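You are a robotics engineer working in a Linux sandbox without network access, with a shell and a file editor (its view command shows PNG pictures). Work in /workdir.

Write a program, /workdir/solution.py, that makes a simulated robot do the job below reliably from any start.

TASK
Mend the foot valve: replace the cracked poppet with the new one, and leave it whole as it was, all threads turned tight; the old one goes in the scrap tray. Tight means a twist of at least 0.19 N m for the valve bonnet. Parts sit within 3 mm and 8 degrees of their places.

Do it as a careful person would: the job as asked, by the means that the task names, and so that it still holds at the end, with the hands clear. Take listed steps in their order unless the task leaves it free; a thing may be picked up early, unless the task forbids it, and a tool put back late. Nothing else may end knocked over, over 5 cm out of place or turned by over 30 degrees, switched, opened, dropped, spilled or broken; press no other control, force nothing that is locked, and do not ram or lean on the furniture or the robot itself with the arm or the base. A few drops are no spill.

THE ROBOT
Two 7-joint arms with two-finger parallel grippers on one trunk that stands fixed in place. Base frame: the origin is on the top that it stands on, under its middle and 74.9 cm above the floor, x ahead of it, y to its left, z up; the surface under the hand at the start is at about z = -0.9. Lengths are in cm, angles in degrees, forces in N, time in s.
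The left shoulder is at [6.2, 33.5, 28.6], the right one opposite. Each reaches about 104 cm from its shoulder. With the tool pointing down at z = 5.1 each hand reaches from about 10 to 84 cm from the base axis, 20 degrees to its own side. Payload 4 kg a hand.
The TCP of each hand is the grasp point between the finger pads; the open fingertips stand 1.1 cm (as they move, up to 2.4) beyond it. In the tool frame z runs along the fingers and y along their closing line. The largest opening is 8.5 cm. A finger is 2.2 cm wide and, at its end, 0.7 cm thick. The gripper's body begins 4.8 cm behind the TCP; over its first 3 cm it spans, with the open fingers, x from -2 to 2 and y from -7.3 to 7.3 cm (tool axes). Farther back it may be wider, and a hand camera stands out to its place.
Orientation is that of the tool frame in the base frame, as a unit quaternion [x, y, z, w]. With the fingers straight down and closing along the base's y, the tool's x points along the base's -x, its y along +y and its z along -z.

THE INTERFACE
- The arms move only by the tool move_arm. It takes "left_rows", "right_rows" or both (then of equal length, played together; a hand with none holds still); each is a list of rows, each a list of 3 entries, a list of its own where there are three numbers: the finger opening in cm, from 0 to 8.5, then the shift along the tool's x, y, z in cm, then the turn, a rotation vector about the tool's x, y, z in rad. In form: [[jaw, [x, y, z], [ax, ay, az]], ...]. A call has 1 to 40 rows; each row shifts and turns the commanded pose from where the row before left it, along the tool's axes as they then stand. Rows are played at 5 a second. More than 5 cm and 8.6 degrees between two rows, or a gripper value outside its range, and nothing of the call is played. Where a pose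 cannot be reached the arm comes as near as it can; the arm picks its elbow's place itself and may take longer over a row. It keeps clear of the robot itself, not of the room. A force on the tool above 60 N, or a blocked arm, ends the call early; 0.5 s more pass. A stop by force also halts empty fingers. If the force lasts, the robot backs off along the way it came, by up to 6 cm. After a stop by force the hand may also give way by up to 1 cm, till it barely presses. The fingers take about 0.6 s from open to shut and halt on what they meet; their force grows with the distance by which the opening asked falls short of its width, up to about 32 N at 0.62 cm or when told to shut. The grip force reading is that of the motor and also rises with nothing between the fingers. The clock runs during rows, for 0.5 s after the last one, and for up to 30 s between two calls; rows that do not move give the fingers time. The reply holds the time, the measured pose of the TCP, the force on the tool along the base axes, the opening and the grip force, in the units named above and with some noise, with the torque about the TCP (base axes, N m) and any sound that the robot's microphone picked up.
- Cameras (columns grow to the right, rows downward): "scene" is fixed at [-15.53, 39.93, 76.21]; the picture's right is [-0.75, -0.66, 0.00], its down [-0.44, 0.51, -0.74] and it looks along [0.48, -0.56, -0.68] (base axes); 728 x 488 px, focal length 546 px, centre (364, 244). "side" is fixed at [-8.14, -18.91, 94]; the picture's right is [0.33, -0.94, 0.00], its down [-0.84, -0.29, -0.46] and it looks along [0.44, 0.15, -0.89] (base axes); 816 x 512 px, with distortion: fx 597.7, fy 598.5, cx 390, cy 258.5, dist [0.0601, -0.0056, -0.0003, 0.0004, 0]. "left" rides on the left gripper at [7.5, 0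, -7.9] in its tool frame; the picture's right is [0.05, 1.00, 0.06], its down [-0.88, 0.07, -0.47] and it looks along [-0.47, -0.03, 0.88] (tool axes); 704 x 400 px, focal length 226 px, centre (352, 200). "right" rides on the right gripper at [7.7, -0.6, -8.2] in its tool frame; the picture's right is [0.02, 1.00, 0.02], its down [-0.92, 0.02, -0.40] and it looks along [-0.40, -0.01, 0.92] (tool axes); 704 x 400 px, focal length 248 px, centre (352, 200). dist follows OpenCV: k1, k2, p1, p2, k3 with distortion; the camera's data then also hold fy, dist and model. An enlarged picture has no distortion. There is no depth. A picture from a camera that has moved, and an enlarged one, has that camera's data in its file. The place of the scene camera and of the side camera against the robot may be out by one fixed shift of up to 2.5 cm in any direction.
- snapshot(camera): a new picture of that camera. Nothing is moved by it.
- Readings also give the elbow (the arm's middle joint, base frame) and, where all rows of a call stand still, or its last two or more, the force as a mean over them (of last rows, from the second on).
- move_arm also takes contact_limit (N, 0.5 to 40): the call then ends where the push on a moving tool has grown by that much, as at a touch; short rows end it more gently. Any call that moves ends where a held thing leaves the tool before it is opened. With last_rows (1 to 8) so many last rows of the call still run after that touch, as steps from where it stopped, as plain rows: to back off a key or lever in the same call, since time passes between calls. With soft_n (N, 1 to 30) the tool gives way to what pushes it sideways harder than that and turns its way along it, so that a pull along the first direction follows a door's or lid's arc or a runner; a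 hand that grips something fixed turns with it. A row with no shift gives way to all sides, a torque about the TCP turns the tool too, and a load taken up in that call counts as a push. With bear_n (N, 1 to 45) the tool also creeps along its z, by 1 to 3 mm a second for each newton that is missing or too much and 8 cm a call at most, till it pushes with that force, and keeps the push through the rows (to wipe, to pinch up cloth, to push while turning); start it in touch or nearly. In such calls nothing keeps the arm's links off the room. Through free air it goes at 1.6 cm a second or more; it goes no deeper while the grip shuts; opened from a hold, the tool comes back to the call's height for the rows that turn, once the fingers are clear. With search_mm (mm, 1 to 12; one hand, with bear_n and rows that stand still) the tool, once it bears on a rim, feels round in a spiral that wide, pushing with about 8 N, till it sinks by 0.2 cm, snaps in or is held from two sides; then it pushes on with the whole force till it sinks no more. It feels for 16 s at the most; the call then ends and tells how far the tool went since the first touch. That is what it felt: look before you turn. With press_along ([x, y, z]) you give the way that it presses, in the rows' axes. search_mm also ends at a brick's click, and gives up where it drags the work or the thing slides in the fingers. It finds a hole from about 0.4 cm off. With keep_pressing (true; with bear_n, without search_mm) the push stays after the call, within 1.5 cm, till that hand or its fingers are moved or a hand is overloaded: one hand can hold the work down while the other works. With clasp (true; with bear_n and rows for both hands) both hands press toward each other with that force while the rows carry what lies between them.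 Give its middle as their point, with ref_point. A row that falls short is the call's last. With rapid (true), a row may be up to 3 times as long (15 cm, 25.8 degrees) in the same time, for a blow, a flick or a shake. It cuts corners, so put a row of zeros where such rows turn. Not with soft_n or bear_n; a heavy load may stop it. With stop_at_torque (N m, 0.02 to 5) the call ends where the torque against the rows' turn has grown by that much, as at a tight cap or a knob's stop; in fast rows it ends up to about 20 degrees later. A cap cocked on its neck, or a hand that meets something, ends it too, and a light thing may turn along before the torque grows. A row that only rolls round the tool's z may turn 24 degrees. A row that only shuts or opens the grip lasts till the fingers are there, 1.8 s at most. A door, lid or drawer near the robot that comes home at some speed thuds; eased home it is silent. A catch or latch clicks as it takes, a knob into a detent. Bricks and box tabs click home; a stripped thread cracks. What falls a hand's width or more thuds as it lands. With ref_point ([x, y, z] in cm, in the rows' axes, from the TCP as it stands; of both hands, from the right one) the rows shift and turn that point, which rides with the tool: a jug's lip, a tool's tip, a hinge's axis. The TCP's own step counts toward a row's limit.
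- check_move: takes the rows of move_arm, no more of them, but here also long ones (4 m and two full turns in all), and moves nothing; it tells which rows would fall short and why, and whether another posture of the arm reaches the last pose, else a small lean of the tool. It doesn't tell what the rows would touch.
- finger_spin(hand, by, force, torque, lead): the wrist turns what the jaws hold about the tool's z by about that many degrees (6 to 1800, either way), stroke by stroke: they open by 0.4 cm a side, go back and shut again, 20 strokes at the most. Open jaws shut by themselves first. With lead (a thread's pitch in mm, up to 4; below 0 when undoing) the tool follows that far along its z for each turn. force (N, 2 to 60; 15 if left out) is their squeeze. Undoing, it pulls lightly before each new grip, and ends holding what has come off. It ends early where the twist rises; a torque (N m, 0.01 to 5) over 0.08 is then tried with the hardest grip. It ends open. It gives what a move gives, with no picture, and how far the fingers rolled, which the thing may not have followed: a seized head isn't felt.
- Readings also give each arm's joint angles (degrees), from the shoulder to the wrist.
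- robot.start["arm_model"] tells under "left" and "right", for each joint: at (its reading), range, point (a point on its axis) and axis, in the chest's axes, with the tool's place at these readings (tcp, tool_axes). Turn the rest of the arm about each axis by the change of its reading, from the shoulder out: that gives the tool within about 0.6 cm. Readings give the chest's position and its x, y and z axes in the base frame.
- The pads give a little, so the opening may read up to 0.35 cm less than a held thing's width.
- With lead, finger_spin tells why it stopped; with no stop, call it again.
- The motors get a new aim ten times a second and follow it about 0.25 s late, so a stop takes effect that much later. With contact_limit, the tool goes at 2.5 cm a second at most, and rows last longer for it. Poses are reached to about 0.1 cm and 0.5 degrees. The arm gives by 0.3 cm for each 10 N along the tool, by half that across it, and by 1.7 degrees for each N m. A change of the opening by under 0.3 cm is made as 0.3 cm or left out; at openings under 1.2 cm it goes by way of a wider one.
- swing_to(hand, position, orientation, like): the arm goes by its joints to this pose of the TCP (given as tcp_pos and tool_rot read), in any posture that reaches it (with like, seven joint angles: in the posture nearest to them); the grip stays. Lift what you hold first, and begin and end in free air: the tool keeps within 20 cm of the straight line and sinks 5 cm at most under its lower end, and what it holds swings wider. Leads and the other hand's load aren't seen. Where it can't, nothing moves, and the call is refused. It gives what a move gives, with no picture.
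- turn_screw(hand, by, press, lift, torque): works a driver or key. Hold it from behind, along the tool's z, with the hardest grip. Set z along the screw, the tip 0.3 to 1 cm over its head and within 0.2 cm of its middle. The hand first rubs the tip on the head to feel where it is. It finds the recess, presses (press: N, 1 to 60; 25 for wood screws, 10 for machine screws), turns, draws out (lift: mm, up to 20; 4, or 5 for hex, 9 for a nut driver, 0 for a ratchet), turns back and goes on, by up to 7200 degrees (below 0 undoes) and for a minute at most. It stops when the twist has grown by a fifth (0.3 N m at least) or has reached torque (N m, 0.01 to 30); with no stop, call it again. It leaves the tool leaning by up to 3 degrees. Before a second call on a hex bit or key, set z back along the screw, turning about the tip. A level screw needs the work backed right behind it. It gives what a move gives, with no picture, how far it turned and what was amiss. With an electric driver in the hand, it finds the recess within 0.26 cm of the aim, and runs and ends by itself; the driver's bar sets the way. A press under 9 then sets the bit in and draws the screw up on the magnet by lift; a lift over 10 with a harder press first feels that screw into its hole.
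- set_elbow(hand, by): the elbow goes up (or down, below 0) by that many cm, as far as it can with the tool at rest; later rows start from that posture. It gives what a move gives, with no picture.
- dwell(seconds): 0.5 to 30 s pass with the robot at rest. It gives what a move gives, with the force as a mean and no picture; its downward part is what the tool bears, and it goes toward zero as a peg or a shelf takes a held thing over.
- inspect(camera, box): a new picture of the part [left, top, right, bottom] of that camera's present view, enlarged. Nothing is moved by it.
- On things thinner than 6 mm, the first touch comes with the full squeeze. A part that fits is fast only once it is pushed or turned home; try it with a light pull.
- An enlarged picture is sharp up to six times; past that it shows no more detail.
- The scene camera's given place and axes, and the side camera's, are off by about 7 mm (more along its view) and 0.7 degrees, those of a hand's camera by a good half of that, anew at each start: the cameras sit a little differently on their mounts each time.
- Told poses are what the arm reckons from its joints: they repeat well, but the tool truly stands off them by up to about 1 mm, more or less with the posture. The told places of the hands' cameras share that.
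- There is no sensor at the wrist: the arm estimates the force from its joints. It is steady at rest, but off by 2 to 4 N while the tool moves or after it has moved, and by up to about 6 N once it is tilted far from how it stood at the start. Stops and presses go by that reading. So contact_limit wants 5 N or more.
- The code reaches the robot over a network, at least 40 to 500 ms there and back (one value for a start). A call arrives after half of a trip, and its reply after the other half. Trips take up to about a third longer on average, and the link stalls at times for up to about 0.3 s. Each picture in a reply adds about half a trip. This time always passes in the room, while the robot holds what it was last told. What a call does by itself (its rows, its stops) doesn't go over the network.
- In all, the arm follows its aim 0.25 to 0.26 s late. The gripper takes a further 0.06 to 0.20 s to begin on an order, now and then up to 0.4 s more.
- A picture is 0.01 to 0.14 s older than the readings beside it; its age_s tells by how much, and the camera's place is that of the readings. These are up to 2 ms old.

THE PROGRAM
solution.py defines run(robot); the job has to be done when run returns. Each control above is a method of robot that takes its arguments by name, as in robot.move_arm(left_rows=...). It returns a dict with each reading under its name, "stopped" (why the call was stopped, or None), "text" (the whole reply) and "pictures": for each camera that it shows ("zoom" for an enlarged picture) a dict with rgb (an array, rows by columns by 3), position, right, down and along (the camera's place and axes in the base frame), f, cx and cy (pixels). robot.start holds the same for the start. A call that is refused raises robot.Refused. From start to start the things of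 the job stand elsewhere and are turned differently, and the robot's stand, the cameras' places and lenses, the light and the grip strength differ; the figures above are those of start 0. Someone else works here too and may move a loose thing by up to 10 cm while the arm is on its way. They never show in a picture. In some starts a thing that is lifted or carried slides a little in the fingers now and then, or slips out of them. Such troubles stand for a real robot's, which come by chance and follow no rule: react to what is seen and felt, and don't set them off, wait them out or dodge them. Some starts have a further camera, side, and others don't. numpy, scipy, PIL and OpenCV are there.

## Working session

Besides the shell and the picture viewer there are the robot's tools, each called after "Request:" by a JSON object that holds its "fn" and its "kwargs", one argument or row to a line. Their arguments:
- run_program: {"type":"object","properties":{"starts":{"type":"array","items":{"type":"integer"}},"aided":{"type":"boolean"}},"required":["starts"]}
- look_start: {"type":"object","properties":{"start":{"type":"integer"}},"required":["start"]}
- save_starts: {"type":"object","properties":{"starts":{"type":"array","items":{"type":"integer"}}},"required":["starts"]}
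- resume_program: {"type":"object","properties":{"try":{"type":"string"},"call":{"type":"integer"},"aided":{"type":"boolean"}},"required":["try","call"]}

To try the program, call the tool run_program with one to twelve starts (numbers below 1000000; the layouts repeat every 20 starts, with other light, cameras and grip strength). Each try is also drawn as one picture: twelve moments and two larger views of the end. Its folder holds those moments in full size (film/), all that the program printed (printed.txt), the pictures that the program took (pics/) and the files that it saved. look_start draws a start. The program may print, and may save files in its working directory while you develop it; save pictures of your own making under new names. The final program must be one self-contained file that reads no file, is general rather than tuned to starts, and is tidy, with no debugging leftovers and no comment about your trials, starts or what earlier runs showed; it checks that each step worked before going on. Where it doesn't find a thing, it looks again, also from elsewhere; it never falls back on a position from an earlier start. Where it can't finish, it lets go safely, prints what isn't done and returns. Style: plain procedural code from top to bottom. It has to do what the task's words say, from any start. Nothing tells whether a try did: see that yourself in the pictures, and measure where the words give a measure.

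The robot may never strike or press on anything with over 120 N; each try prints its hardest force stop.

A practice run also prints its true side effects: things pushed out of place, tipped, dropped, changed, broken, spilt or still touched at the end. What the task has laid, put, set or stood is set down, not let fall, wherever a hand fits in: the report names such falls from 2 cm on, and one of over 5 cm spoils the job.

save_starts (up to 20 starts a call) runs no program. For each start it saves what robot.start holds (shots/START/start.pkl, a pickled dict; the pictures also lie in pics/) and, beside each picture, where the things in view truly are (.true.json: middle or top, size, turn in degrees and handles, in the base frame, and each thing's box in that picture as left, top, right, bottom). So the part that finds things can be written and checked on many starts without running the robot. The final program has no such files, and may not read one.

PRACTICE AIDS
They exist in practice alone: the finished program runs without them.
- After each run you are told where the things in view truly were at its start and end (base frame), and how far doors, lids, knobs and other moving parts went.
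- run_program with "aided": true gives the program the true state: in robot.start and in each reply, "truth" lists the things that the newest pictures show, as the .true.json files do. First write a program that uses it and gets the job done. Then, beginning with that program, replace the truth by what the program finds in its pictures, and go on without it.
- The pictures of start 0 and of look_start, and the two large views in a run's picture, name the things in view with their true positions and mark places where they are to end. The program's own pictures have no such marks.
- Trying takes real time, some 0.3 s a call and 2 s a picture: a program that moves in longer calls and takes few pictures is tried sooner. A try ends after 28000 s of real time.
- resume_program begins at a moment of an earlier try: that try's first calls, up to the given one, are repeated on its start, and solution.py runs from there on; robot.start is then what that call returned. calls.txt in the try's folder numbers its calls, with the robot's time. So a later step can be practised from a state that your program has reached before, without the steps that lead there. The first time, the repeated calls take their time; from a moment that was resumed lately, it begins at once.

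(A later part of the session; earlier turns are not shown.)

```bash
cd /workdir && ls -la . dev runs | head -150
```

```text
.:
total 52
drwxr-xr-x  7 agent agent  4096 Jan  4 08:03 .
drwxr-xr-x 22 root  root   4096 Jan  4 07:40 ..
drwxr-xr-x  2 agent agent  4096 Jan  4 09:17 dev
drwxr-xr-x  2 agent agent  4096 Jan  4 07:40 pics
drwxr-xr-x 31 agent agent  4096 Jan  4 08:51 runs
drwxr-xr-x 28 agent agent  4096 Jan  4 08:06 shots
-rw-r--r--  1 agent agent 14007 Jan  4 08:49 solution.py
drwxr-xr-x  3 agent agent  4096 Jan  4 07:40 start0

dev:
total 144
drwxr-xr-x 2 agent agent  4096 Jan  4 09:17 .
drwxr-xr-x 7 agent agent  4096 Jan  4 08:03 ..
-rw-r--r-- 1 agent agent  6997 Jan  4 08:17 aided.py
-rw-r--r-- 1 agent agent  8147 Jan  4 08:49 aided2.py
-rw-r--r-- 1 agent agent  5066 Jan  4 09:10 cal.pkl
-rw-r--r-- 1 agent agent  1993 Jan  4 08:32 cal1.py
-rw-r--r-- 1 agent agent  4346 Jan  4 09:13 cal2.pkl
-rw-r--r-- 1 agent agent  2245 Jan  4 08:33 cal2.py
-rw-r--r-- 1 agent agent   722 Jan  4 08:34 calall.py
-rw-r--r-- 1 agent agent  1389 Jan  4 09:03 hough.py
-rw-r--r-- 1 agent agent  1123 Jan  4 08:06 kin.py
-rw-r--r-- 1 agent agent  3774 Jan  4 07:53 lib0.py
-rw-r--r-- 1 agent agent 25510 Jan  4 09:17 main.py
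-rw-r--r-- 1 agent agent   815 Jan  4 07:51 mont.py
-rw-r--r-- 1 agent agent  5860 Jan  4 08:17 motion0.py
-rw-r--r-- 1 agent agent  2146 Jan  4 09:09 off.py
-rw-r--r-- 1 agent agent 11749 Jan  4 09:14 p1.py
-rw-r--r-- 1 agent agent 11845 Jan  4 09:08 p1_icp.py
-rw-r--r-- 1 agent agent  2589 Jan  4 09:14 p2.py
-rw-r--r-- 1 agent agent   429 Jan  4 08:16 show.py
-rw-r--r-- 1 agent agent  3375 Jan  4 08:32 vis0.py

runs:
total 124
drwxr-xr-x 31 agent agent 4096 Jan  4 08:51 .
drwxr-xr-x  7 agent agent 4096 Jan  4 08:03 ..
drwxr-xr-x  4 agent agent 4096 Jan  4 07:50 003_start0
drwxr-xr-x  4 agent agent 4096 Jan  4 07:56 004_start0
drwxr-xr-x  4 agent agent 4096 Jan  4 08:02 005_start0
drwxr-xr-x  4 agent agent 4096 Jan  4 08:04 006_start6
drwxr-xr-x  4 agent agent 4096 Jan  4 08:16 008_start1
drwxr-xr-x  4 agent agent 4096 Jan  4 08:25 009_start0
drwxr-xr-x  4 agent agent 4096 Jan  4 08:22 009_start10
drwxr-xr-x  4 agent agent 4096 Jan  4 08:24 009_start2
drwxr-xr-x  4 agent agent 4096 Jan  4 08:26 009_start3
drwxr-xr-x  4 agent agent 4096 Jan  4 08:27 009_start4
drwxr-xr-x  4 agent agent 4096 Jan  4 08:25 009_start5
drwxr-xr-x  4 agent agent 4096 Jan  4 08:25 009_start6
drwxr-xr-x  4 agent agent 4096 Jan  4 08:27 009_start7
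drwxr-xr-x  4 agent agent 4096 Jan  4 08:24 009_start8
drwxr-xr-x  4 agent agent 4096 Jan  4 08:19 009_start9
drwxr-xr-x  4 agent agent 4096 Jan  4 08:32 010_start9
drwxr-xr-x  4 agent agent 4096 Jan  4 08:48 011_start0
drwxr-xr-x  4 agent agent 4096 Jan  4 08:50 012_start11
drwxr-xr-x  4 agent agent 4096 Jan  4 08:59 012_start12
drwxr-xr-x  4 agent agent 4096 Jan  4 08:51 012_start14
drwxr-xr-x  4 agent agent 4096 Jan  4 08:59 012_start18
drwxr-xr-x  4 agent agent 4096 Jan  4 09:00 012_start19
drwxr-xr-x  4 agent agent 4096 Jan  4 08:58 012_start20
drwxr-xr-x  4 agent agent 4096 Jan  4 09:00 012_start21
drwxr-xr-x  4 agent agent 4096 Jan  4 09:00 012_start22
drwxr-xr-x  4 agent agent 4096 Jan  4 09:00 012_start23
drwxr-xr-x  4 agent agent 4096 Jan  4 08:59 012_start24
drwxr-xr-x  4 agent agent 4096 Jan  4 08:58 012_start27
drwxr-xr-x  4 agent agent 4096 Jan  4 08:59 012_start28
```

```bash
cd /workdir && cat -n dev/main.py | sed -n 1,420p
```

```text
     1	"""Replace the cracked poppet of a foot valve.
     2	
     3	Lengths are in cm and angles in degrees, in the base frame. The frame of a part has z along
     4	its axis, from its foot up. The frame of a hand has z from the fingers up to the wrist and x
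     5	toward its camera.
     6	"""
     7	from types import SimpleNamespace as Record
     8	
     9	import cv2
    10	import numpy as np
    11	from scipy import ndimage
    12	from scipy.optimize import minimize
    13	from scipy.spatial.transform import Rotation as Rot
    14	
    15	UP = np.array([0., 0., 1.])
    16	FLAT = np.array([1., 1., 0.])
    17	FLIP = np.diag([1., -1., -1.])  # between a hand's frame and its tool frame
    18	SIDES = {'left': 1, 'right': -1}
    19	STATIONS = [(37, 27, 36), (26, 14, 38), (44, 8, 42), (26, 48, 38)]  # to look from, for the left hand
    20	STROKE = 90  # degrees that the bonnet turns in one grip
    21	PITCH = 0.2
    22	TWIST = 0.3  # N m: well over the 0.19 asked, since the arm only estimates it
    23	
    24	# The round parts at their nominal size. outline, rings: (radius, height over the foot) of what a
    25	# camera sees as edges; seat: height of the foot over the bench in the whole valve; width, grip:
    26	# where the fingertips take it; rests: leans at which it can lie; least: score that counts as seen.
    27	BONNET = Record(
    28	    name='bonnet', seat=4.66, width=2.95, grip=6.8, bore=1.13, rests=(90, 180), least=0.58,
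    29	    outline=[(2.78, 0), (2.7, 4.5), (2.48, 5.3), (2.05, 5.95), (1.53, 6.35), (1.52, 8.9), (1.39, 9.72)],
    30	    rings=[(2.7, 0), (1.52, 6.35), (1.39, 9.72), (1.13, 9.73)])
    31	GUIDE = Record(
    32	    name='stem guide', seat=8.86, width=2.05, grip=0.6, bore=0.6, rests=(180,), least=0.66,
    33	    outline=[(2.02, 0), (2.02, 0.48), (1.02, 0.49), (1.02, 1.32)],
    34	    rings=[(2.02, 0), (1.74, 0), (0.6, 0), (2.02, 0.48), (1.74, 0.49), (1.02, 1.32), (0.6, 1.32)])
    35	SPRING = Record(
    36	    name='spring', seat=6.36, width=2.0, grip=0.35, bore=0.8, rests=(90,), least=0.48,
    37	    outline=[(0.98, 0), (0.98, 2.5)],
    38	    rings=[(r, z) for r in (0.8, 0.98) for z in (0.04, *np.linspace(0.04, 2.46, 10), 2.46)])
    39	SPACER = Record(
    40	    name='spacer', seat=5.48, width=2.66, grip=0.18, bore=0.6, rests=(90,), least=0.66,
    41	    outline=[(1.33, 0), (1.33, 0.87)],
    42	    rings=[(1.33, 0), (0.6, 0), (1.33, 0.87), (0.6, 0.87)])
    43	NEW = Record(
    44	    name='new poppet', seat=3.38, width=1.12, grip=4.0, bore=0, rests=(48, 103, 180), least=0.55,
    45	    outline=[(0.44, 0), (0.56, 0.2), (0.56, 1.3), (1.72, 1.31), (1.72, 1.72), (1.54, 1.73), (1.54, 2.08),
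    46	             (0.56, 2.09), (0.56, 6.65), (0.44, 6.85)],
    47	    rings=[(0.44, 0), (1.72, 1.31), (1.72, 1.72), (1.54, 2.08), (0.56, 2.09), (0.56, 6.65), (0.44, 6.85)])
    48	OLD = Record(**{**vars(NEW), 'name': 'cracked poppet', 'least': 0.5})
    49	PARTS = (BONNET, GUIDE, SPRING, SPACER, OLD, NEW)
    50	
    51	job = Record()  # what has been found out so far
    52	
    53	
    54	class Mishap(Exception):
    55	    """A step went wrong and can be tried again."""
    56	
    57	
    58	class Stuck(Exception):
    59	    """The job can't go on."""
    60	
    61	
    62	# ---------------------------------------------------------------- geometry
    63	
    64	def norm(v):
    65	    return np.linalg.norm(v, axis=-1)
    66	
    67	
    68	def wrap(angle):
    69	    return (angle + 180) % 360 - 180
    70	
    71	
    72	def bearing(v):
    73	    return np.degrees(np.arctan2(v[..., 1], v[..., 0]))
    74	
    75	
    76	def frame(heading, lean=0.):
    77	    """The frame whose x points along the heading and whose z leans that way."""
    78	    return Rot.from_euler('ZY', [heading, lean], degrees=True).as_matrix()
    79	
    80	
    81	def heading_of(turn):
    82	    return wrap(bearing(turn[:, 1]) - 90)
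    83	
    84	
    85	def lean_of(axis):
    86	    return np.degrees(np.arccos(np.clip(axis[2], -1, 1)))
    87	
    88	
    89	def lattice(*ranges):
    90	    return np.stack(np.meshgrid(*ranges, indexing='ij'), -1)
    91	
    92	
    93	def fingertip(opening):
    94	    """How far the fingertips stand beyond the TCP."""
    95	    return np.sqrt(5.715 ** 2 - (opening / 2 - 0.6) ** 2) - 3.305
    96	
    97	
    98	def height(part):
    99	    return job.size * part.outline[-1][1]
   100	
   101	
   102	def underside(part, axis):
   103	    """How far a part with this axis reaches below its foot."""
   104	    return job.size * max(r * norm(axis[:2]) - z * axis[2] for r, z in part.outline)
   105	
   106	
   107	def middle(part, place):
   108	    return place.foot + height(part) / 2 * place.axis
   109	
   110	
   111	def resting(part, spot, axis):
   112	    """The place of a part that rests with its middle over the spot."""
   113	    return Record(foot=spot + underside(part, axis) * UP - height(part) / 2 * axis * FLAT, axis=axis)
   114	
   115	
   116	def seated(part):
   117	    """The place of a part in the whole valve."""
   118	    return Record(foot=job.valve + job.size * part.seat * UP, axis=UP)
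   119	
   120	
   121	def in_valve(part, place):
   122	    off = place.foot - seated(part).foot
   123	    return norm(off[:2]) < 0.6 and abs(off[2]) < (1.3 if part is BONNET else 0.5) and lean_of(place.axis) < 8
   124	
   125	
   126	# ---------------------------------------------------------------- pictures
   127	
   128	def project(view, points):
   129	    c = (points - view.pos) @ view.axes.T
   130	    return view.centre + view.f * c[..., :2] / np.maximum(c[..., 2:], 0.1)
   131	
   132	
   133	def sample(image, uv):
   134	    return cv2.remap(image, uv.astype(np.float32), None, cv2.INTER_LINEAR)
   135	
   136	
   137	def look(hand, point=None, half=None):
   138	    """A view from a hand's camera: all of it, or enlarged to about half cm round the point."""
   139	    tcp, turn = pose(hand)
   140	    if point is None:
   141	        picture = job.robot.snapshot(camera=hand)['pictures'][hand]
   142	    else:
   143	        whole = job.whole_view[hand]
   144	        point = (point - tcp) @ turn @ whole.turn.T + whole.tcp
   145	        size = np.array(whole.tone.shape[1::-1])
   146	        share = 2 * half * whole.f / max((point - whole.pos) @ whole.axes[2], 1) / size[1]
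   147	        box = size / 2 * np.clip(share, 1 / 6, 1)
   148	        uv = np.clip(project(whole, point), box, size - box)
   149	        picture = job.robot.inspect(camera=hand, box=[round(v) for v in (*uv - box, *uv + box)])['pictures']['zoom']
   150	    axes = np.array([picture[key] for key in ('right', 'down', 'along')])
   151	    return Record(pos=picture['position'] + job.mount_error[hand] @ axes, axes=axes, f=picture['f'],
   152	                  centre=np.array([picture['cx'], picture['cy']]) - 0.5, tcp=tcp, turn=turn, opening=opening(hand),
   153	                  tone=cv2.GaussianBlur(np.log(picture['rgb'].astype(np.float32) + 25), (0, 0), 0.8), fields={})
   154	
   155	
   156	def in_sight(view, points):
   157	    """Which points lie in the picture and not behind the hand's own fingers."""
   158	    uv = project(view, points)
   159	    seen = ((uv > 5) & (uv < np.array(view.tone.shape[1::-1]) - 6)).all(-1)
   160	    eye, points = (view.pos - view.tcp) @ view.turn, (points - view.tcp) @ view.turn
   161	    for face in (1.15, -1.15):
   162	        t = (eye[0] - face) / np.maximum(eye[0] - points[..., 0], 1e-6)
   163	        hit = eye + t[..., None] * (points - eye)
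   164	        up, out = hit[..., 2] + fingertip(view.opening), abs(hit[..., 1]) - view.opening / 2
   165	        seen &= (t > 1) | (up < -0.1) | (out > 1 + 0.8 * up) | ((out < -0.08) & (up < 5))
   166	    return seen
   167	
   168	
   169	def normals(view, points, tangents):
   170	    """The normals, in the picture, of pieces of edge."""
   171	    along = project(view, points + 0.01 * tangents) - project(view, points)
   172	    return along[:, ::-1] * [1, -1] / (norm(along)[:, None] + 1e-12)
   173	
   174	
   175	def edge_field(view, shrink):
   176	    """The direction of the picture's edges as a doubled angle, of length 1 where they are clear."""
   177	    if shrink not in view.fields:
   178	        tone = cv2.resize(view.tone, None, fx=shrink, fy=shrink, interpolation=cv2.INTER_AREA)
   179	        gx, gy = cv2.Sobel(tone, -1, 1, 0) / 8, cv2.Sobel(tone, -1, 0, 1) / 8
   180	        tensor = np.dstack([(gx * gx - gy * gy).sum(2), 2 * (gx * gy).sum(2), (gx * gx + gy * gy).sum(2)])
   181	        tensor = cv2.GaussianBlur(tensor, (0, 0), 0.7)
   182	        view.fields[shrink] = tensor[..., :2] / np.sqrt((tensor[..., 2:] + 1e-9) * (tensor[..., 2:] + 0.1 ** 2))
   183	    return view.fields[shrink]
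   184	
   185	
   186	def agreement(view, points, tangents, step):
   187	    """How well the picture's edges run along a model's, within about step cm (1 at best).
   188	
   189	    points holds one row of the model's points for each place that is tried.
   190	    """
   191	    if not len(tangents):
   192	        return np.zeros(len(points))
   193	    central = points[len(points) // 2]
   194	    shrink = min(1., 2 ** (round(2 * np.log2(2.2 * norm(central[0] - view.pos) / view.f / step)) / 2))
   195	    field = sample(edge_field(view, shrink), (project(view, points) + 0.5) * shrink - 0.5)
   196	    nx, ny = normals(view, central, tangents).T
   197	    return field.reshape(len(points), -1) @ np.column_stack([nx * nx - ny * ny, 2 * nx * ny]).ravel() / len(nx)
   198	
   199	
   200	def climb(score, count):
   201	    """The nearest peak of a score over so many unknowns, each of the order of 1, and its height."""
   202	    start = np.vstack([np.zeros(count), 0.5 * np.eye(count)])
   203	    peak = minimize(lambda x: 0.002 * x @ x - score(x), start[0], method='Nelder-Mead',
   204	                    options=dict(initial_simplex=start, xatol=0.02, fatol=1e-4))
   205	    return peak.x, score(peak.x)
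   206	
   207	
   208	def mount_error(views):
   209	    """How far a hand's camera sits off its told place, from where it sees the light sides of the pads."""
   210	    borders = [((0.164, 3.6), (0.164, 0.6), 12), ((0.671, 1.5), (0.671, 3.6), 8), ((0.6, 3.73), (0.24, 3.73), 5)]
   211	    models = []
   212	    for view in views:
   213	        points, tangents = [], []
   214	        for side in (-1, 1):
   215	            for *ends, count in borders:
   216	                a, b = np.array([(1.11, side * (view.opening / 2 + y), z - fingertip(view.opening)) for y, z in ends])
   217	                points += list(np.linspace(a, b, count))
   218	                tangents += [side * (b - a)] * count
   219	        points = view.tcp + points @ view.turn.T
   220	        slope = np.dstack(np.gradient(cv2.GaussianBlur(view.tone.mean(2), (0, 0), 1.5))[::-1])
   221	        slope /= np.hypot(norm(slope), 0.02)[..., None]
   222	        models.append((view, points, normals(view, points, tangents @ view.turn.T), slope))
   223	
   224	    def score(errors):
   225	        return np.mean([(sample(slope, project(view, points - (errors @ view.axes)[:, None])) * inward).sum(2)
   226	                        for view, points, inward, slope in models], (0, 2))
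   227	
   228	    across = np.arange(-1.4, 1.4, 0.04)
   229	    errors = lattice(across, across, np.arange(-2.4, 2.4, 0.1)).reshape(len(across), -1, 3)
   230	    rough = errors.reshape(-1, 3)[np.argmax([score(row) for row in errors])]
   231	    x, match = climb(lambda x: score(rough + 0.05 * x[None])[0], 3)
   232	    return rough + 0.05 * x, match
   233	
   234	
   235	# ---------------------------------------------------------------- parts in pictures
   236	
   237	def edge_pieces(part):
   238	    """Short pieces of the rings (r, z, 0, 0, angle) and of the outline (r, z, dr, dz, side)."""
   239	    pieces = [(r, z, 0, 0, angle) for r, z in part.rings for angle in np.arange(0, 2 * np.pi, 0.12 / r)]
   240	    for p, q in zip(np.array(part.outline), np.array(part.outline[1:])):
   241	        along = (q - p) / norm(q - p)
   242	        pieces += [(*p + t * along, *along, side) for t in np.arange(0.06, norm(q - p), 0.12) for side in (-1, 1)]
   243	    return np.array(pieces).T
   244	
   245	
   246	def part_edges(view, part, place, count):
   247	    """Points and tangents spread evenly over what a view shows of a part's rings and outline."""
   248	    r, z, dr, dz, angle = part.pieces
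   249	    across = np.cross(place.axis, view.pos - place.foot) + 1e-9
   250	    basis = np.array([np.cross(across, place.axis) / norm(across), across / norm(across), place.axis])
   251	    eye = basis @ (view.pos - place.foot) / job.size
   252	    ring = dz == 0
   253	    grazing = (r + dr * (eye[2] - z) / (dz + ring)) / eye[0]
   254	    angle = np.where(ring, angle, angle * np.arccos(np.clip(grazing, -1, 1)))
   255	    cos, sin = np.cos(angle), np.sin(angle)
   256	    points = np.column_stack([r * cos, r * sin, z])
   257	    tangents = np.column_stack([dr * cos - ring * sin, dr * sin + ring * cos, dz]) @ basis
   258	
   259	    rays = points + np.geomspace(0.1, 9, 16)[:, None, None] * (eye - points) / norm(eye - points)[:, None]
   260	    ray_r, ray_z = np.hypot(rays[..., 0], rays[..., 1]), rays[..., 2]
   261	    wall, level = np.array(part.outline).T
   262	    hidden = (ray_r > part.bore + 0.02) & (ray_r < np.interp(ray_z, level, wall, 0, 0) - 0.02)
   263	    if 0 < part.bore < 1 and in_valve(part, place):
   264	        hidden |= (ray_r < NEW.width / 2) & (ray_z < NEW.seat + NEW.outline[-1][1] - part.seat)
   265	    points = place.foot + job.size * points @ basis
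   266	    shown = (ring | (abs(grazing) < 1)) & ~hidden.any(0)
   267	    keep = shown & in_sight(view, points)
   268	    if keep.sum() <= 0.4 * shown.sum():
   269	        return points[:0], tangents[:0]
   270	    run = np.cumsum(keep * norm(project(view, points + 0.01 * tangents) - project(view, points)))
   271	    chosen = np.searchsorted(run, (np.arange(count) + 0.5) / count * run[-1])
   272	    return points[chosen], tangents[chosen]
   273	
   274	
   275	def search(views, part, guesses, reach, step):
   276	    """Slide each guessed place sideways by up to reach to where it fits best; the best come first."""
   277	    steps = np.arange(-reach, reach + 1e-6, step)
   278	    shifts = lattice(steps, steps, [0.]).reshape(-1, 1, 3)
   279	    found = []
   280	    for guess in guesses:
   281	        score = 0
   282	        for view in views:
   283	            points, tangents = part_edges(view, part, guess, 80)
   284	            score += agreement(view, points + shifts, tangents, step) / len(views)
   285	        found.append(Record(foot=guess.foot + shifts[score.argmax(), 0], axis=guess.axis, score=score.max()))
   286	    return sorted(found, key=lambda place: -place.score)
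   287	
   288	
   289	def refine(views, part, place, rise=0.05, tilt=0.):
   290	    """Fit a part closely; rise and tilt (rad) tell how unsure its height and its lean are."""
   291	    models = [part_edges(view, part, place, 300) for view in views]
   292	    pivot = middle(part, place)
   293	    sight = (views[0].pos - pivot) / (views[0].pos - pivot)[2]
   294	    shifts = np.array([[0.2, 0, 0], [0, 0.2, 0], rise * sight])
   295	    turns = np.diag([tilt, tilt, 0.08])[[tilt > 0, tilt > 0, abs(place.axis[2]) < 0.99]]
   296	
   297	    def moved(x, points, directions):
   298	        turn = Rot.from_rotvec(x[3:] @ turns).as_matrix().T
   299	        return pivot + x[:3] @ shifts + (points - pivot) @ turn, directions @ turn
   300	
   301	    x, score = climb(lambda x: np.mean([agreement(view, *moved(x, points[None], tangents), 0.07)
   302	                                        for view, (points, tangents) in zip(views, models)]), 3 + len(turns))
   303	    foot, axis = moved(x, place.foot, place.axis)
   304	    return Record(foot=foot, axis=axis, score=score)
   305	
   306	
   307	def apart(part, places, count):
   308	    """The first few of the places that don't lie on one another."""
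   309	    chosen = []
   310	    for place in places:
   311	        if len(chosen) < count and all(norm(middle(part, place) - middle(part, other)) > 2.5 for other in chosen):
   312	            chosen.append(place)
   313	    return chosen
   314	
   315	
   316	def is_it(view, part, place):
   317	    """Does the part fit well enough? The poppets differ only in colour: the new one's seal is red."""
   318	    if place.score < part.least or part.bore:
   319	        return place.score >= part.least
   320	    turn = frame(bearing(place.axis), lean_of(place.axis))
   321	    outward = np.array([turn @ frame(angle)[:, 0] for angle in range(0, 360, 10)])
   322	    outward = outward[np.argsort(outward @ (place.foot - view.pos))[:12]]
   323	    seal = place.foot + job.size * (1.7 * outward + 1.55 * place.axis)
   324	    return (np.median(sample(view.tone, project(view, seal[None])) @ [1, -1.25, 0.25]) > 0.35) == (part is NEW)
   325	
   326	
   327	def look_at(hand, part, place, margin):
   328	    return look(hand, middle(part, place), max(0.4 * height(part), 2) + margin)
   329	
   330	
   331	def locate(hand, part, guess, reach):
   332	    """The part's place within reach of the guess, from a new close view; None if it isn't there."""
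   333	    view = look_at(hand, part, guess, 0.6 + reach / 2)
   334	    place = refine([view], part, search([view], part, [guess], reach, 0.1)[0])
   335	    return place if place.score >= part.least * (0.85 if norm(place.foot - guess.foot) < 0.5 else 1) else None
   336	
   337	
   338	# ---------------------------------------------------------------- the bench
   339	
   340	CELL = 0.5
   341	BENCH = lattice(np.arange(-12, 66, CELL), np.arange(-60, 60, CELL), [0.])[:, :, 0]
   342	IN_FRONT = (abs(BENCH[..., 0] - 22) < 14) & (abs(BENCH[..., 1]) < 40)
   343	
   344	
   345	def cells_near(point, distance):
   346	    return norm(BENCH - point * FLAT) < distance
   347	
   348	
   349	def cell_of(points):
   350	    index = np.clip(np.round((points - BENCH[0, 0])[..., :2] / CELL), 0, np.array(BENCH.shape[:2]) - 1).astype(int)
   351	    return index[..., 0], index[..., 1]
   352	
   353	
   354	def bare_bench(view):
   355	    """For each cell of the bench: is plain wood all that this view shows there?"""
   356	    cells = BENCH + job.bench * UP
   357	    tone = cv2.GaussianBlur(sample(view.tone, project(view, cells)), (0, 0), 0.6)
   358	    seen = in_sight(view, cells)
   359	    bare = seen & IN_FRONT
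   360	    off = tone - np.median(tone[bare], 0)
   361	    bare &= norm(off) < np.percentile(norm(off)[bare], 60)
   362	
   363	    def oddness(values):
   364	        return (values @ np.linalg.pinv(np.cov(values[bare].T)) * values).sum(2)
   365	
   366	    for _ in range(8):
   367	        weight = cv2.GaussianBlur(bare.astype(np.float32), (0, 0), 7 / CELL)[..., None] + 1e-6
   368	        off = tone - cv2.GaussianBlur(tone * bare[..., None], (0, 0), 7 / CELL) / weight
   369	        bare = seen & (oddness(off) < 10)
   370	    odd = oddness(np.dstack([off, *np.gradient(tone.mean(2))])) > 19
   371	    return seen & ~ndimage.binary_opening(ndimage.binary_closing(odd), np.ones((4, 4)))
   372	
   373	
   374	def skyline(views):
   375	    """For each cell of the bench, the height up to which no view shows bare wood behind it."""
   376	    masks = [bare_bench(view).astype(np.float32) for view in views]
   377	    heights = np.zeros(BENCH.shape[:2])
   378	    blocked = heights == 0
   379	    for z in np.arange(CELL / 2, 30, CELL):
   380	        for view, mask in zip(views, masks):
   381	            eye = view.pos - job.bench * UP
   382	            behind = eye + (BENCH + z * UP - eye) * eye[2] / (eye[2] - z)
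   383	            blocked &= sample(mask, (behind - BENCH[0, 0])[..., 1::-1] / CELL) < 0.6
   384	        heights += CELL * blocked
   385	    return heights
   386	
   387	
   388	def fixed_things(views):
   389	    """The heights of the valve's plate, clamps and body and of the robot's own feet."""
   390	    corners = job.size * np.array([[6.75, 4.75, 0.8], [-6.75, 4.75, 0.8], [-6.75, -4.75, 0.8], [6.75, -4.75, 0.8]])
   391	    sides = np.roll(corners, 1, 0) - corners
   392	    points = np.concatenate([corners + t * sides for t in np.linspace(0.05, 0.95, 15)])
   393	    turn = max((frame(heading) for heading in range(0, 180, 2)), key=lambda turn: sum(
   394	        agreement(view, job.valve + points[None] @ turn.T, np.tile(sides, (15, 1)) @ turn.T, 0.6)[0] for view in views))
   395	    x, y, _ = np.moveaxis(abs((BENCH - job.valve) @ turn) / job.size, 2, 0)
   396	    heights = job.size * np.max([1.2 * (x < 6.75) * (y < 4.75), 2.8 * (x < 4.8) * (y < 2), 5.5 * (np.hypot(x, y) < 3.1)], 0)
   397	    heights[(abs(BENCH[..., 0]) < 7) & (abs(BENCH[..., 1]) < 2.5) | cells_near(0 * UP, 5)] = 13
   398	    heights[cells_near(0 * UP, 2) | cells_near(job.shoulder['left'], 5) | cells_near(job.shoulder['right'], 5)] = 30
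   399	    return heights
   400	
   401	
   402	def find_tray(views):
   403	    """The cells under the red tray, or None."""
   404	    cells = BENCH + (job.bench + 2.5) * UP
   405	    red = np.full(BENCH.shape[:2], np.nan)
   406	    for view in views:
   407	        redness, seen = sample(view.tone, project(view, cells)) @ [1, -1.25, 0.25], in_sight(view, cells)
   408	        red = np.fmin(red, np.where(seen, redness - np.median(redness[seen & IN_FRONT]), np.nan))
   409	    red = np.nan_to_num(red)
   410	    for share in (0.45, 0.3, 0.6):
   411	        labels, _ = ndimage.label(red > share * ndimage.median_filter(red, 5).max())
   412	        for label in np.argsort(-np.bincount(labels.ravel())[1:])[:3] + 1:
   413	            box = cv2.minAreaRect(np.argwhere(labels == label)[:, ::-1].astype(np.float32))
   414	            if abs(CELL * np.sort(box[1]) - [11, 15]).max() < 2.5:
   415	                return cv2.fillConvexPoly(np.zeros(red.shape), cv2.boxPoints(box).round().astype(int), 1) > 0
   416	    return None
   417	
   418	
   419	def tray_depth():
   420	    """How far inside the tray's rim each cell lies."""
```

```bash
cd /workdir && cat -n dev/main.py | sed -n 420,700p
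```

```text
   420	    """How far inside the tray's rim each cell lies."""
   421	    return CELL * ndimage.distance_transform_edt(job.tray)
   422	
   423	
   424	def covered(part, margin=0.):
   425	    """The heights up to which a part at its place covers the cells."""
   426	    heights = np.zeros(BENCH.shape[:2])
   427	    wall, level = job.size * np.array(part.outline).T
   428	    for z in (*level, *np.arange(0, level[-1], 0.8)):
   429	        r, centre = np.interp(z, level, wall), part.place.foot + z * part.place.axis
   430	        top = centre[2] + r * norm(part.place.axis[:2]) - job.bench
   431	        heights = np.maximum(heights, top * cells_near(centre, r + margin))
   432	    return heights
   433	
   434	
   435	def measure_room(without):
   436	    """Note, for each level over each cell, how far off the nearest thing other than this part is."""
   437	    depth = tray_depth()
   438	    heights = np.max([job.clutter, job.fixed, 3.2 * (depth > 0) * (depth < 1.2)]
   439	                     + [covered(part) for part in PARTS if part is not without and part.place], 0)
   440	    free = np.arange(0, 32, CELL) >= heights[..., None]
   441	    job.room = CELL * (ndimage.distance_transform_edt(free) - ndimage.distance_transform_edt(~free))
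   442	
   443	
   444	def room_at(points):
   445	    level = np.clip(np.round((points[..., 2] - job.bench) / CELL), 0, job.room.shape[2] - 1).astype(int)
   446	    return job.room[(*cell_of(points), level)]
   447	
   448	
   449	# ---------------------------------------------------------------- moving the hands
   450	
   451	def pose(hand):
   452	    return np.array(job.reply[hand + '_tcp_pos']), Rot.from_quat(job.reply[hand + '_tool_rot']).as_matrix() @ FLIP
   453	
   454	
   455	def opening(hand):
   456	    return job.reply[hand + '_opening']
   457	
   458	
   459	def rows_through(hand, poses, step, swing):
   460	    """Rows that lead straight from pose to pose; the wrist rolls the way that keeps it off its stops."""
   461	    rows, (tcp, turn) = [], pose(hand)
   462	    for end in poses:
   463	        places, turns = np.array([tcp, end[0]]), (turn, end[1])
   464	        outward = bearing(places - job.shoulder[hand])
   465	        headings = outward + wrap([heading_of(t) for t in turns] - outward)
   466	        leans = [Rot.from_matrix(frame(h).T @ t).as_rotvec(degrees=True) for h, t in zip(headings, turns)]
   467	        a, b = np.column_stack([places, headings, leans])
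   468	        for way in np.linspace(a, b, 2 + int(max(norm((b - a)[:3]) / step, norm((b - a)[3:]) / swing)))[1:]:
   469	            then = frame(way[3]) @ Rot.from_rotvec(way[4:], degrees=True).as_matrix()
   470	            rows.append([job.jaw[hand], (FLIP @ turn.T @ (way[:3] - tcp)).tolist(),
   471	                         (FLIP @ Rot.from_matrix(turn.T @ then).as_rotvec()).tolist()])
   472	            tcp, turn = way[:3], then
   473	    return rows
   474	
   475	
   476	def can_go(hand, poses):
   477	    rows = rows_through(hand, poses, 15, 40)
   478	    try:
   479	        return 'every row is in reach' in job.robot.check_move(**{hand + '_rows': rows})['text']
   480	    except job.robot.Refused:
   481	        return False
   482	
   483	
   484	def play(hand, rows, **limits):
   485	    """Play the rows; True if a touch ended them."""
   486	    for first in range(0, len(rows), 40):
   487	        job.reply = job.robot.move_arm(**{hand + '_rows': rows[first:first + 40]}, **limits)
   488	        stopped = job.reply['stopped']
   489	        if stopped and 'as much as was asked' in stopped:
   490	            return True
   491	        if stopped:
   492	            raise Mishap(stopped)
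   493	    return False
   494	
   495	
   496	def go(hand, *poses, step=3.5, swing=8.):
   497	    play(hand, rows_through(hand, poses, step, swing))
   498	    if norm(pose(hand)[0] - poses[-1][0]) > 1:
   499	        raise Mishap(f'the {hand} hand fell short')
   500	
   501	
   502	def settle(hand, tcp, turn):
   503	    """Go to a pose close by, as exactly as the arm can."""
   504	    for _ in range(3):
   505	        if norm(pose(hand)[0] - tcp) > 0.06 or abs(pose(hand)[1] - turn).max() > 0.008:
   506	            go(hand, (tcp, turn), step=0.5)
   507	
   508	
   509	def feel(hand, tcp, turn, step, force=6):
   510	    """Go toward a pose till something is in the way, and tell how far short the hand stays.
   511	
   512	    The force is only an estimate, so a touch counts once it comes again at the same place.
   513	    """
   514	    short = np.inf
   515	    while play(hand, rows_through(hand, [(tcp, turn)], step, 4), contact_limit=force):
   516	        before, short, step = short, norm(pose(hand)[0] - tcp), 0.15
   517	        if before - short < 0.15:
   518	            return short
   519	    return 0.
   520	
   521	
   522	def set_jaws(hand, width):
   523	    job.jaw[hand] = float(np.clip(width, 0, 8.5))
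   524	    play(hand, [[job.jaw[hand], [0, 0, 0], [0, 0, 0]]])
   525	
   526	
   527	def swing(hand, tcp, heading, posture):
   528	    """Bring an arm into a posture; where the robot refuses, the arm stays as it is."""
   529	    try:
   530	        job.reply = job.robot.swing_to(hand=hand, position=[float(v) for v in tcp], like=[float(v) for v in posture],
   531	                                       orientation=Rot.from_matrix(frame(heading) @ FLIP).as_quat().tolist())
   532	    except job.robot.Refused as refusal:
   533	        print('Keeping the posture:', refusal)
   534	
   535	
   536	def straighten(hand):
   537	    swing(hand, [38, 32 * SIDES[hand], 42], 0, [0, 5, 0, 80, 0, 95, 0])
   538	
   539	
   540	def ways_to(hand, tcp, turn, start=None):
   541	    """Ways to a pose that rise first and sink last: straight across, or round the robot's posts."""
   542	    here, now = start or pose(hand)
   543	    level = max(here[2], tcp[2]) * UP
   544	    ends = [(here * FLAT + level, now), (tcp * FLAT + level, turn), (tcp, turn)]
   545	    return [ends, [ends[0], (np.array([30, (here[1] + tcp[1]) / 2, 0]) + level, frame(0)), *ends[1:]]]
   546	
   547	
   548	def travel(hand, tcp, turn, step=3.5):
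   549	    for way in ways_to(hand, tcp, turn):
   550	        if can_go(hand, way):
   551	            return go(hand, *way, step=step)
   552	    raise Mishap(f'the {hand} hand finds no way')
   553	
   554	
   555	def make_way(hand, *places):
   556	    """Take the other arm out of this one's way; it leans away from work close to its foot."""
   557	    other = next(name for name in SIDES if name != hand)
   558	    side, base = SIDES[other], job.shoulder[other] * FLAT
   559	    if job.stance[other] == 'working':
   560	        travel(other, np.array([28., 50 * side, 40]), frame(0))
   561	        job.stance[other] = 'parked'
   562	    for place in places:
   563	        if norm(place * FLAT - base) < 19 and job.stance[other] == 'parked':
   564	            inward = np.clip(-side * bearing(place - base), 0, 90)
   565	            out = side * (113 - inward)
   566	            swing(other, base + frame(out) @ [28, 0, 35.6], out, [inward * side, -30, -70 * side, 100, -30 * side, 100, 0])
   567	            job.stance[other] = 'leaning'
   568	    if job.stance[hand] == 'leaning':
   569	        straighten(hand)
   570	    job.stance[hand] = 'working'
```

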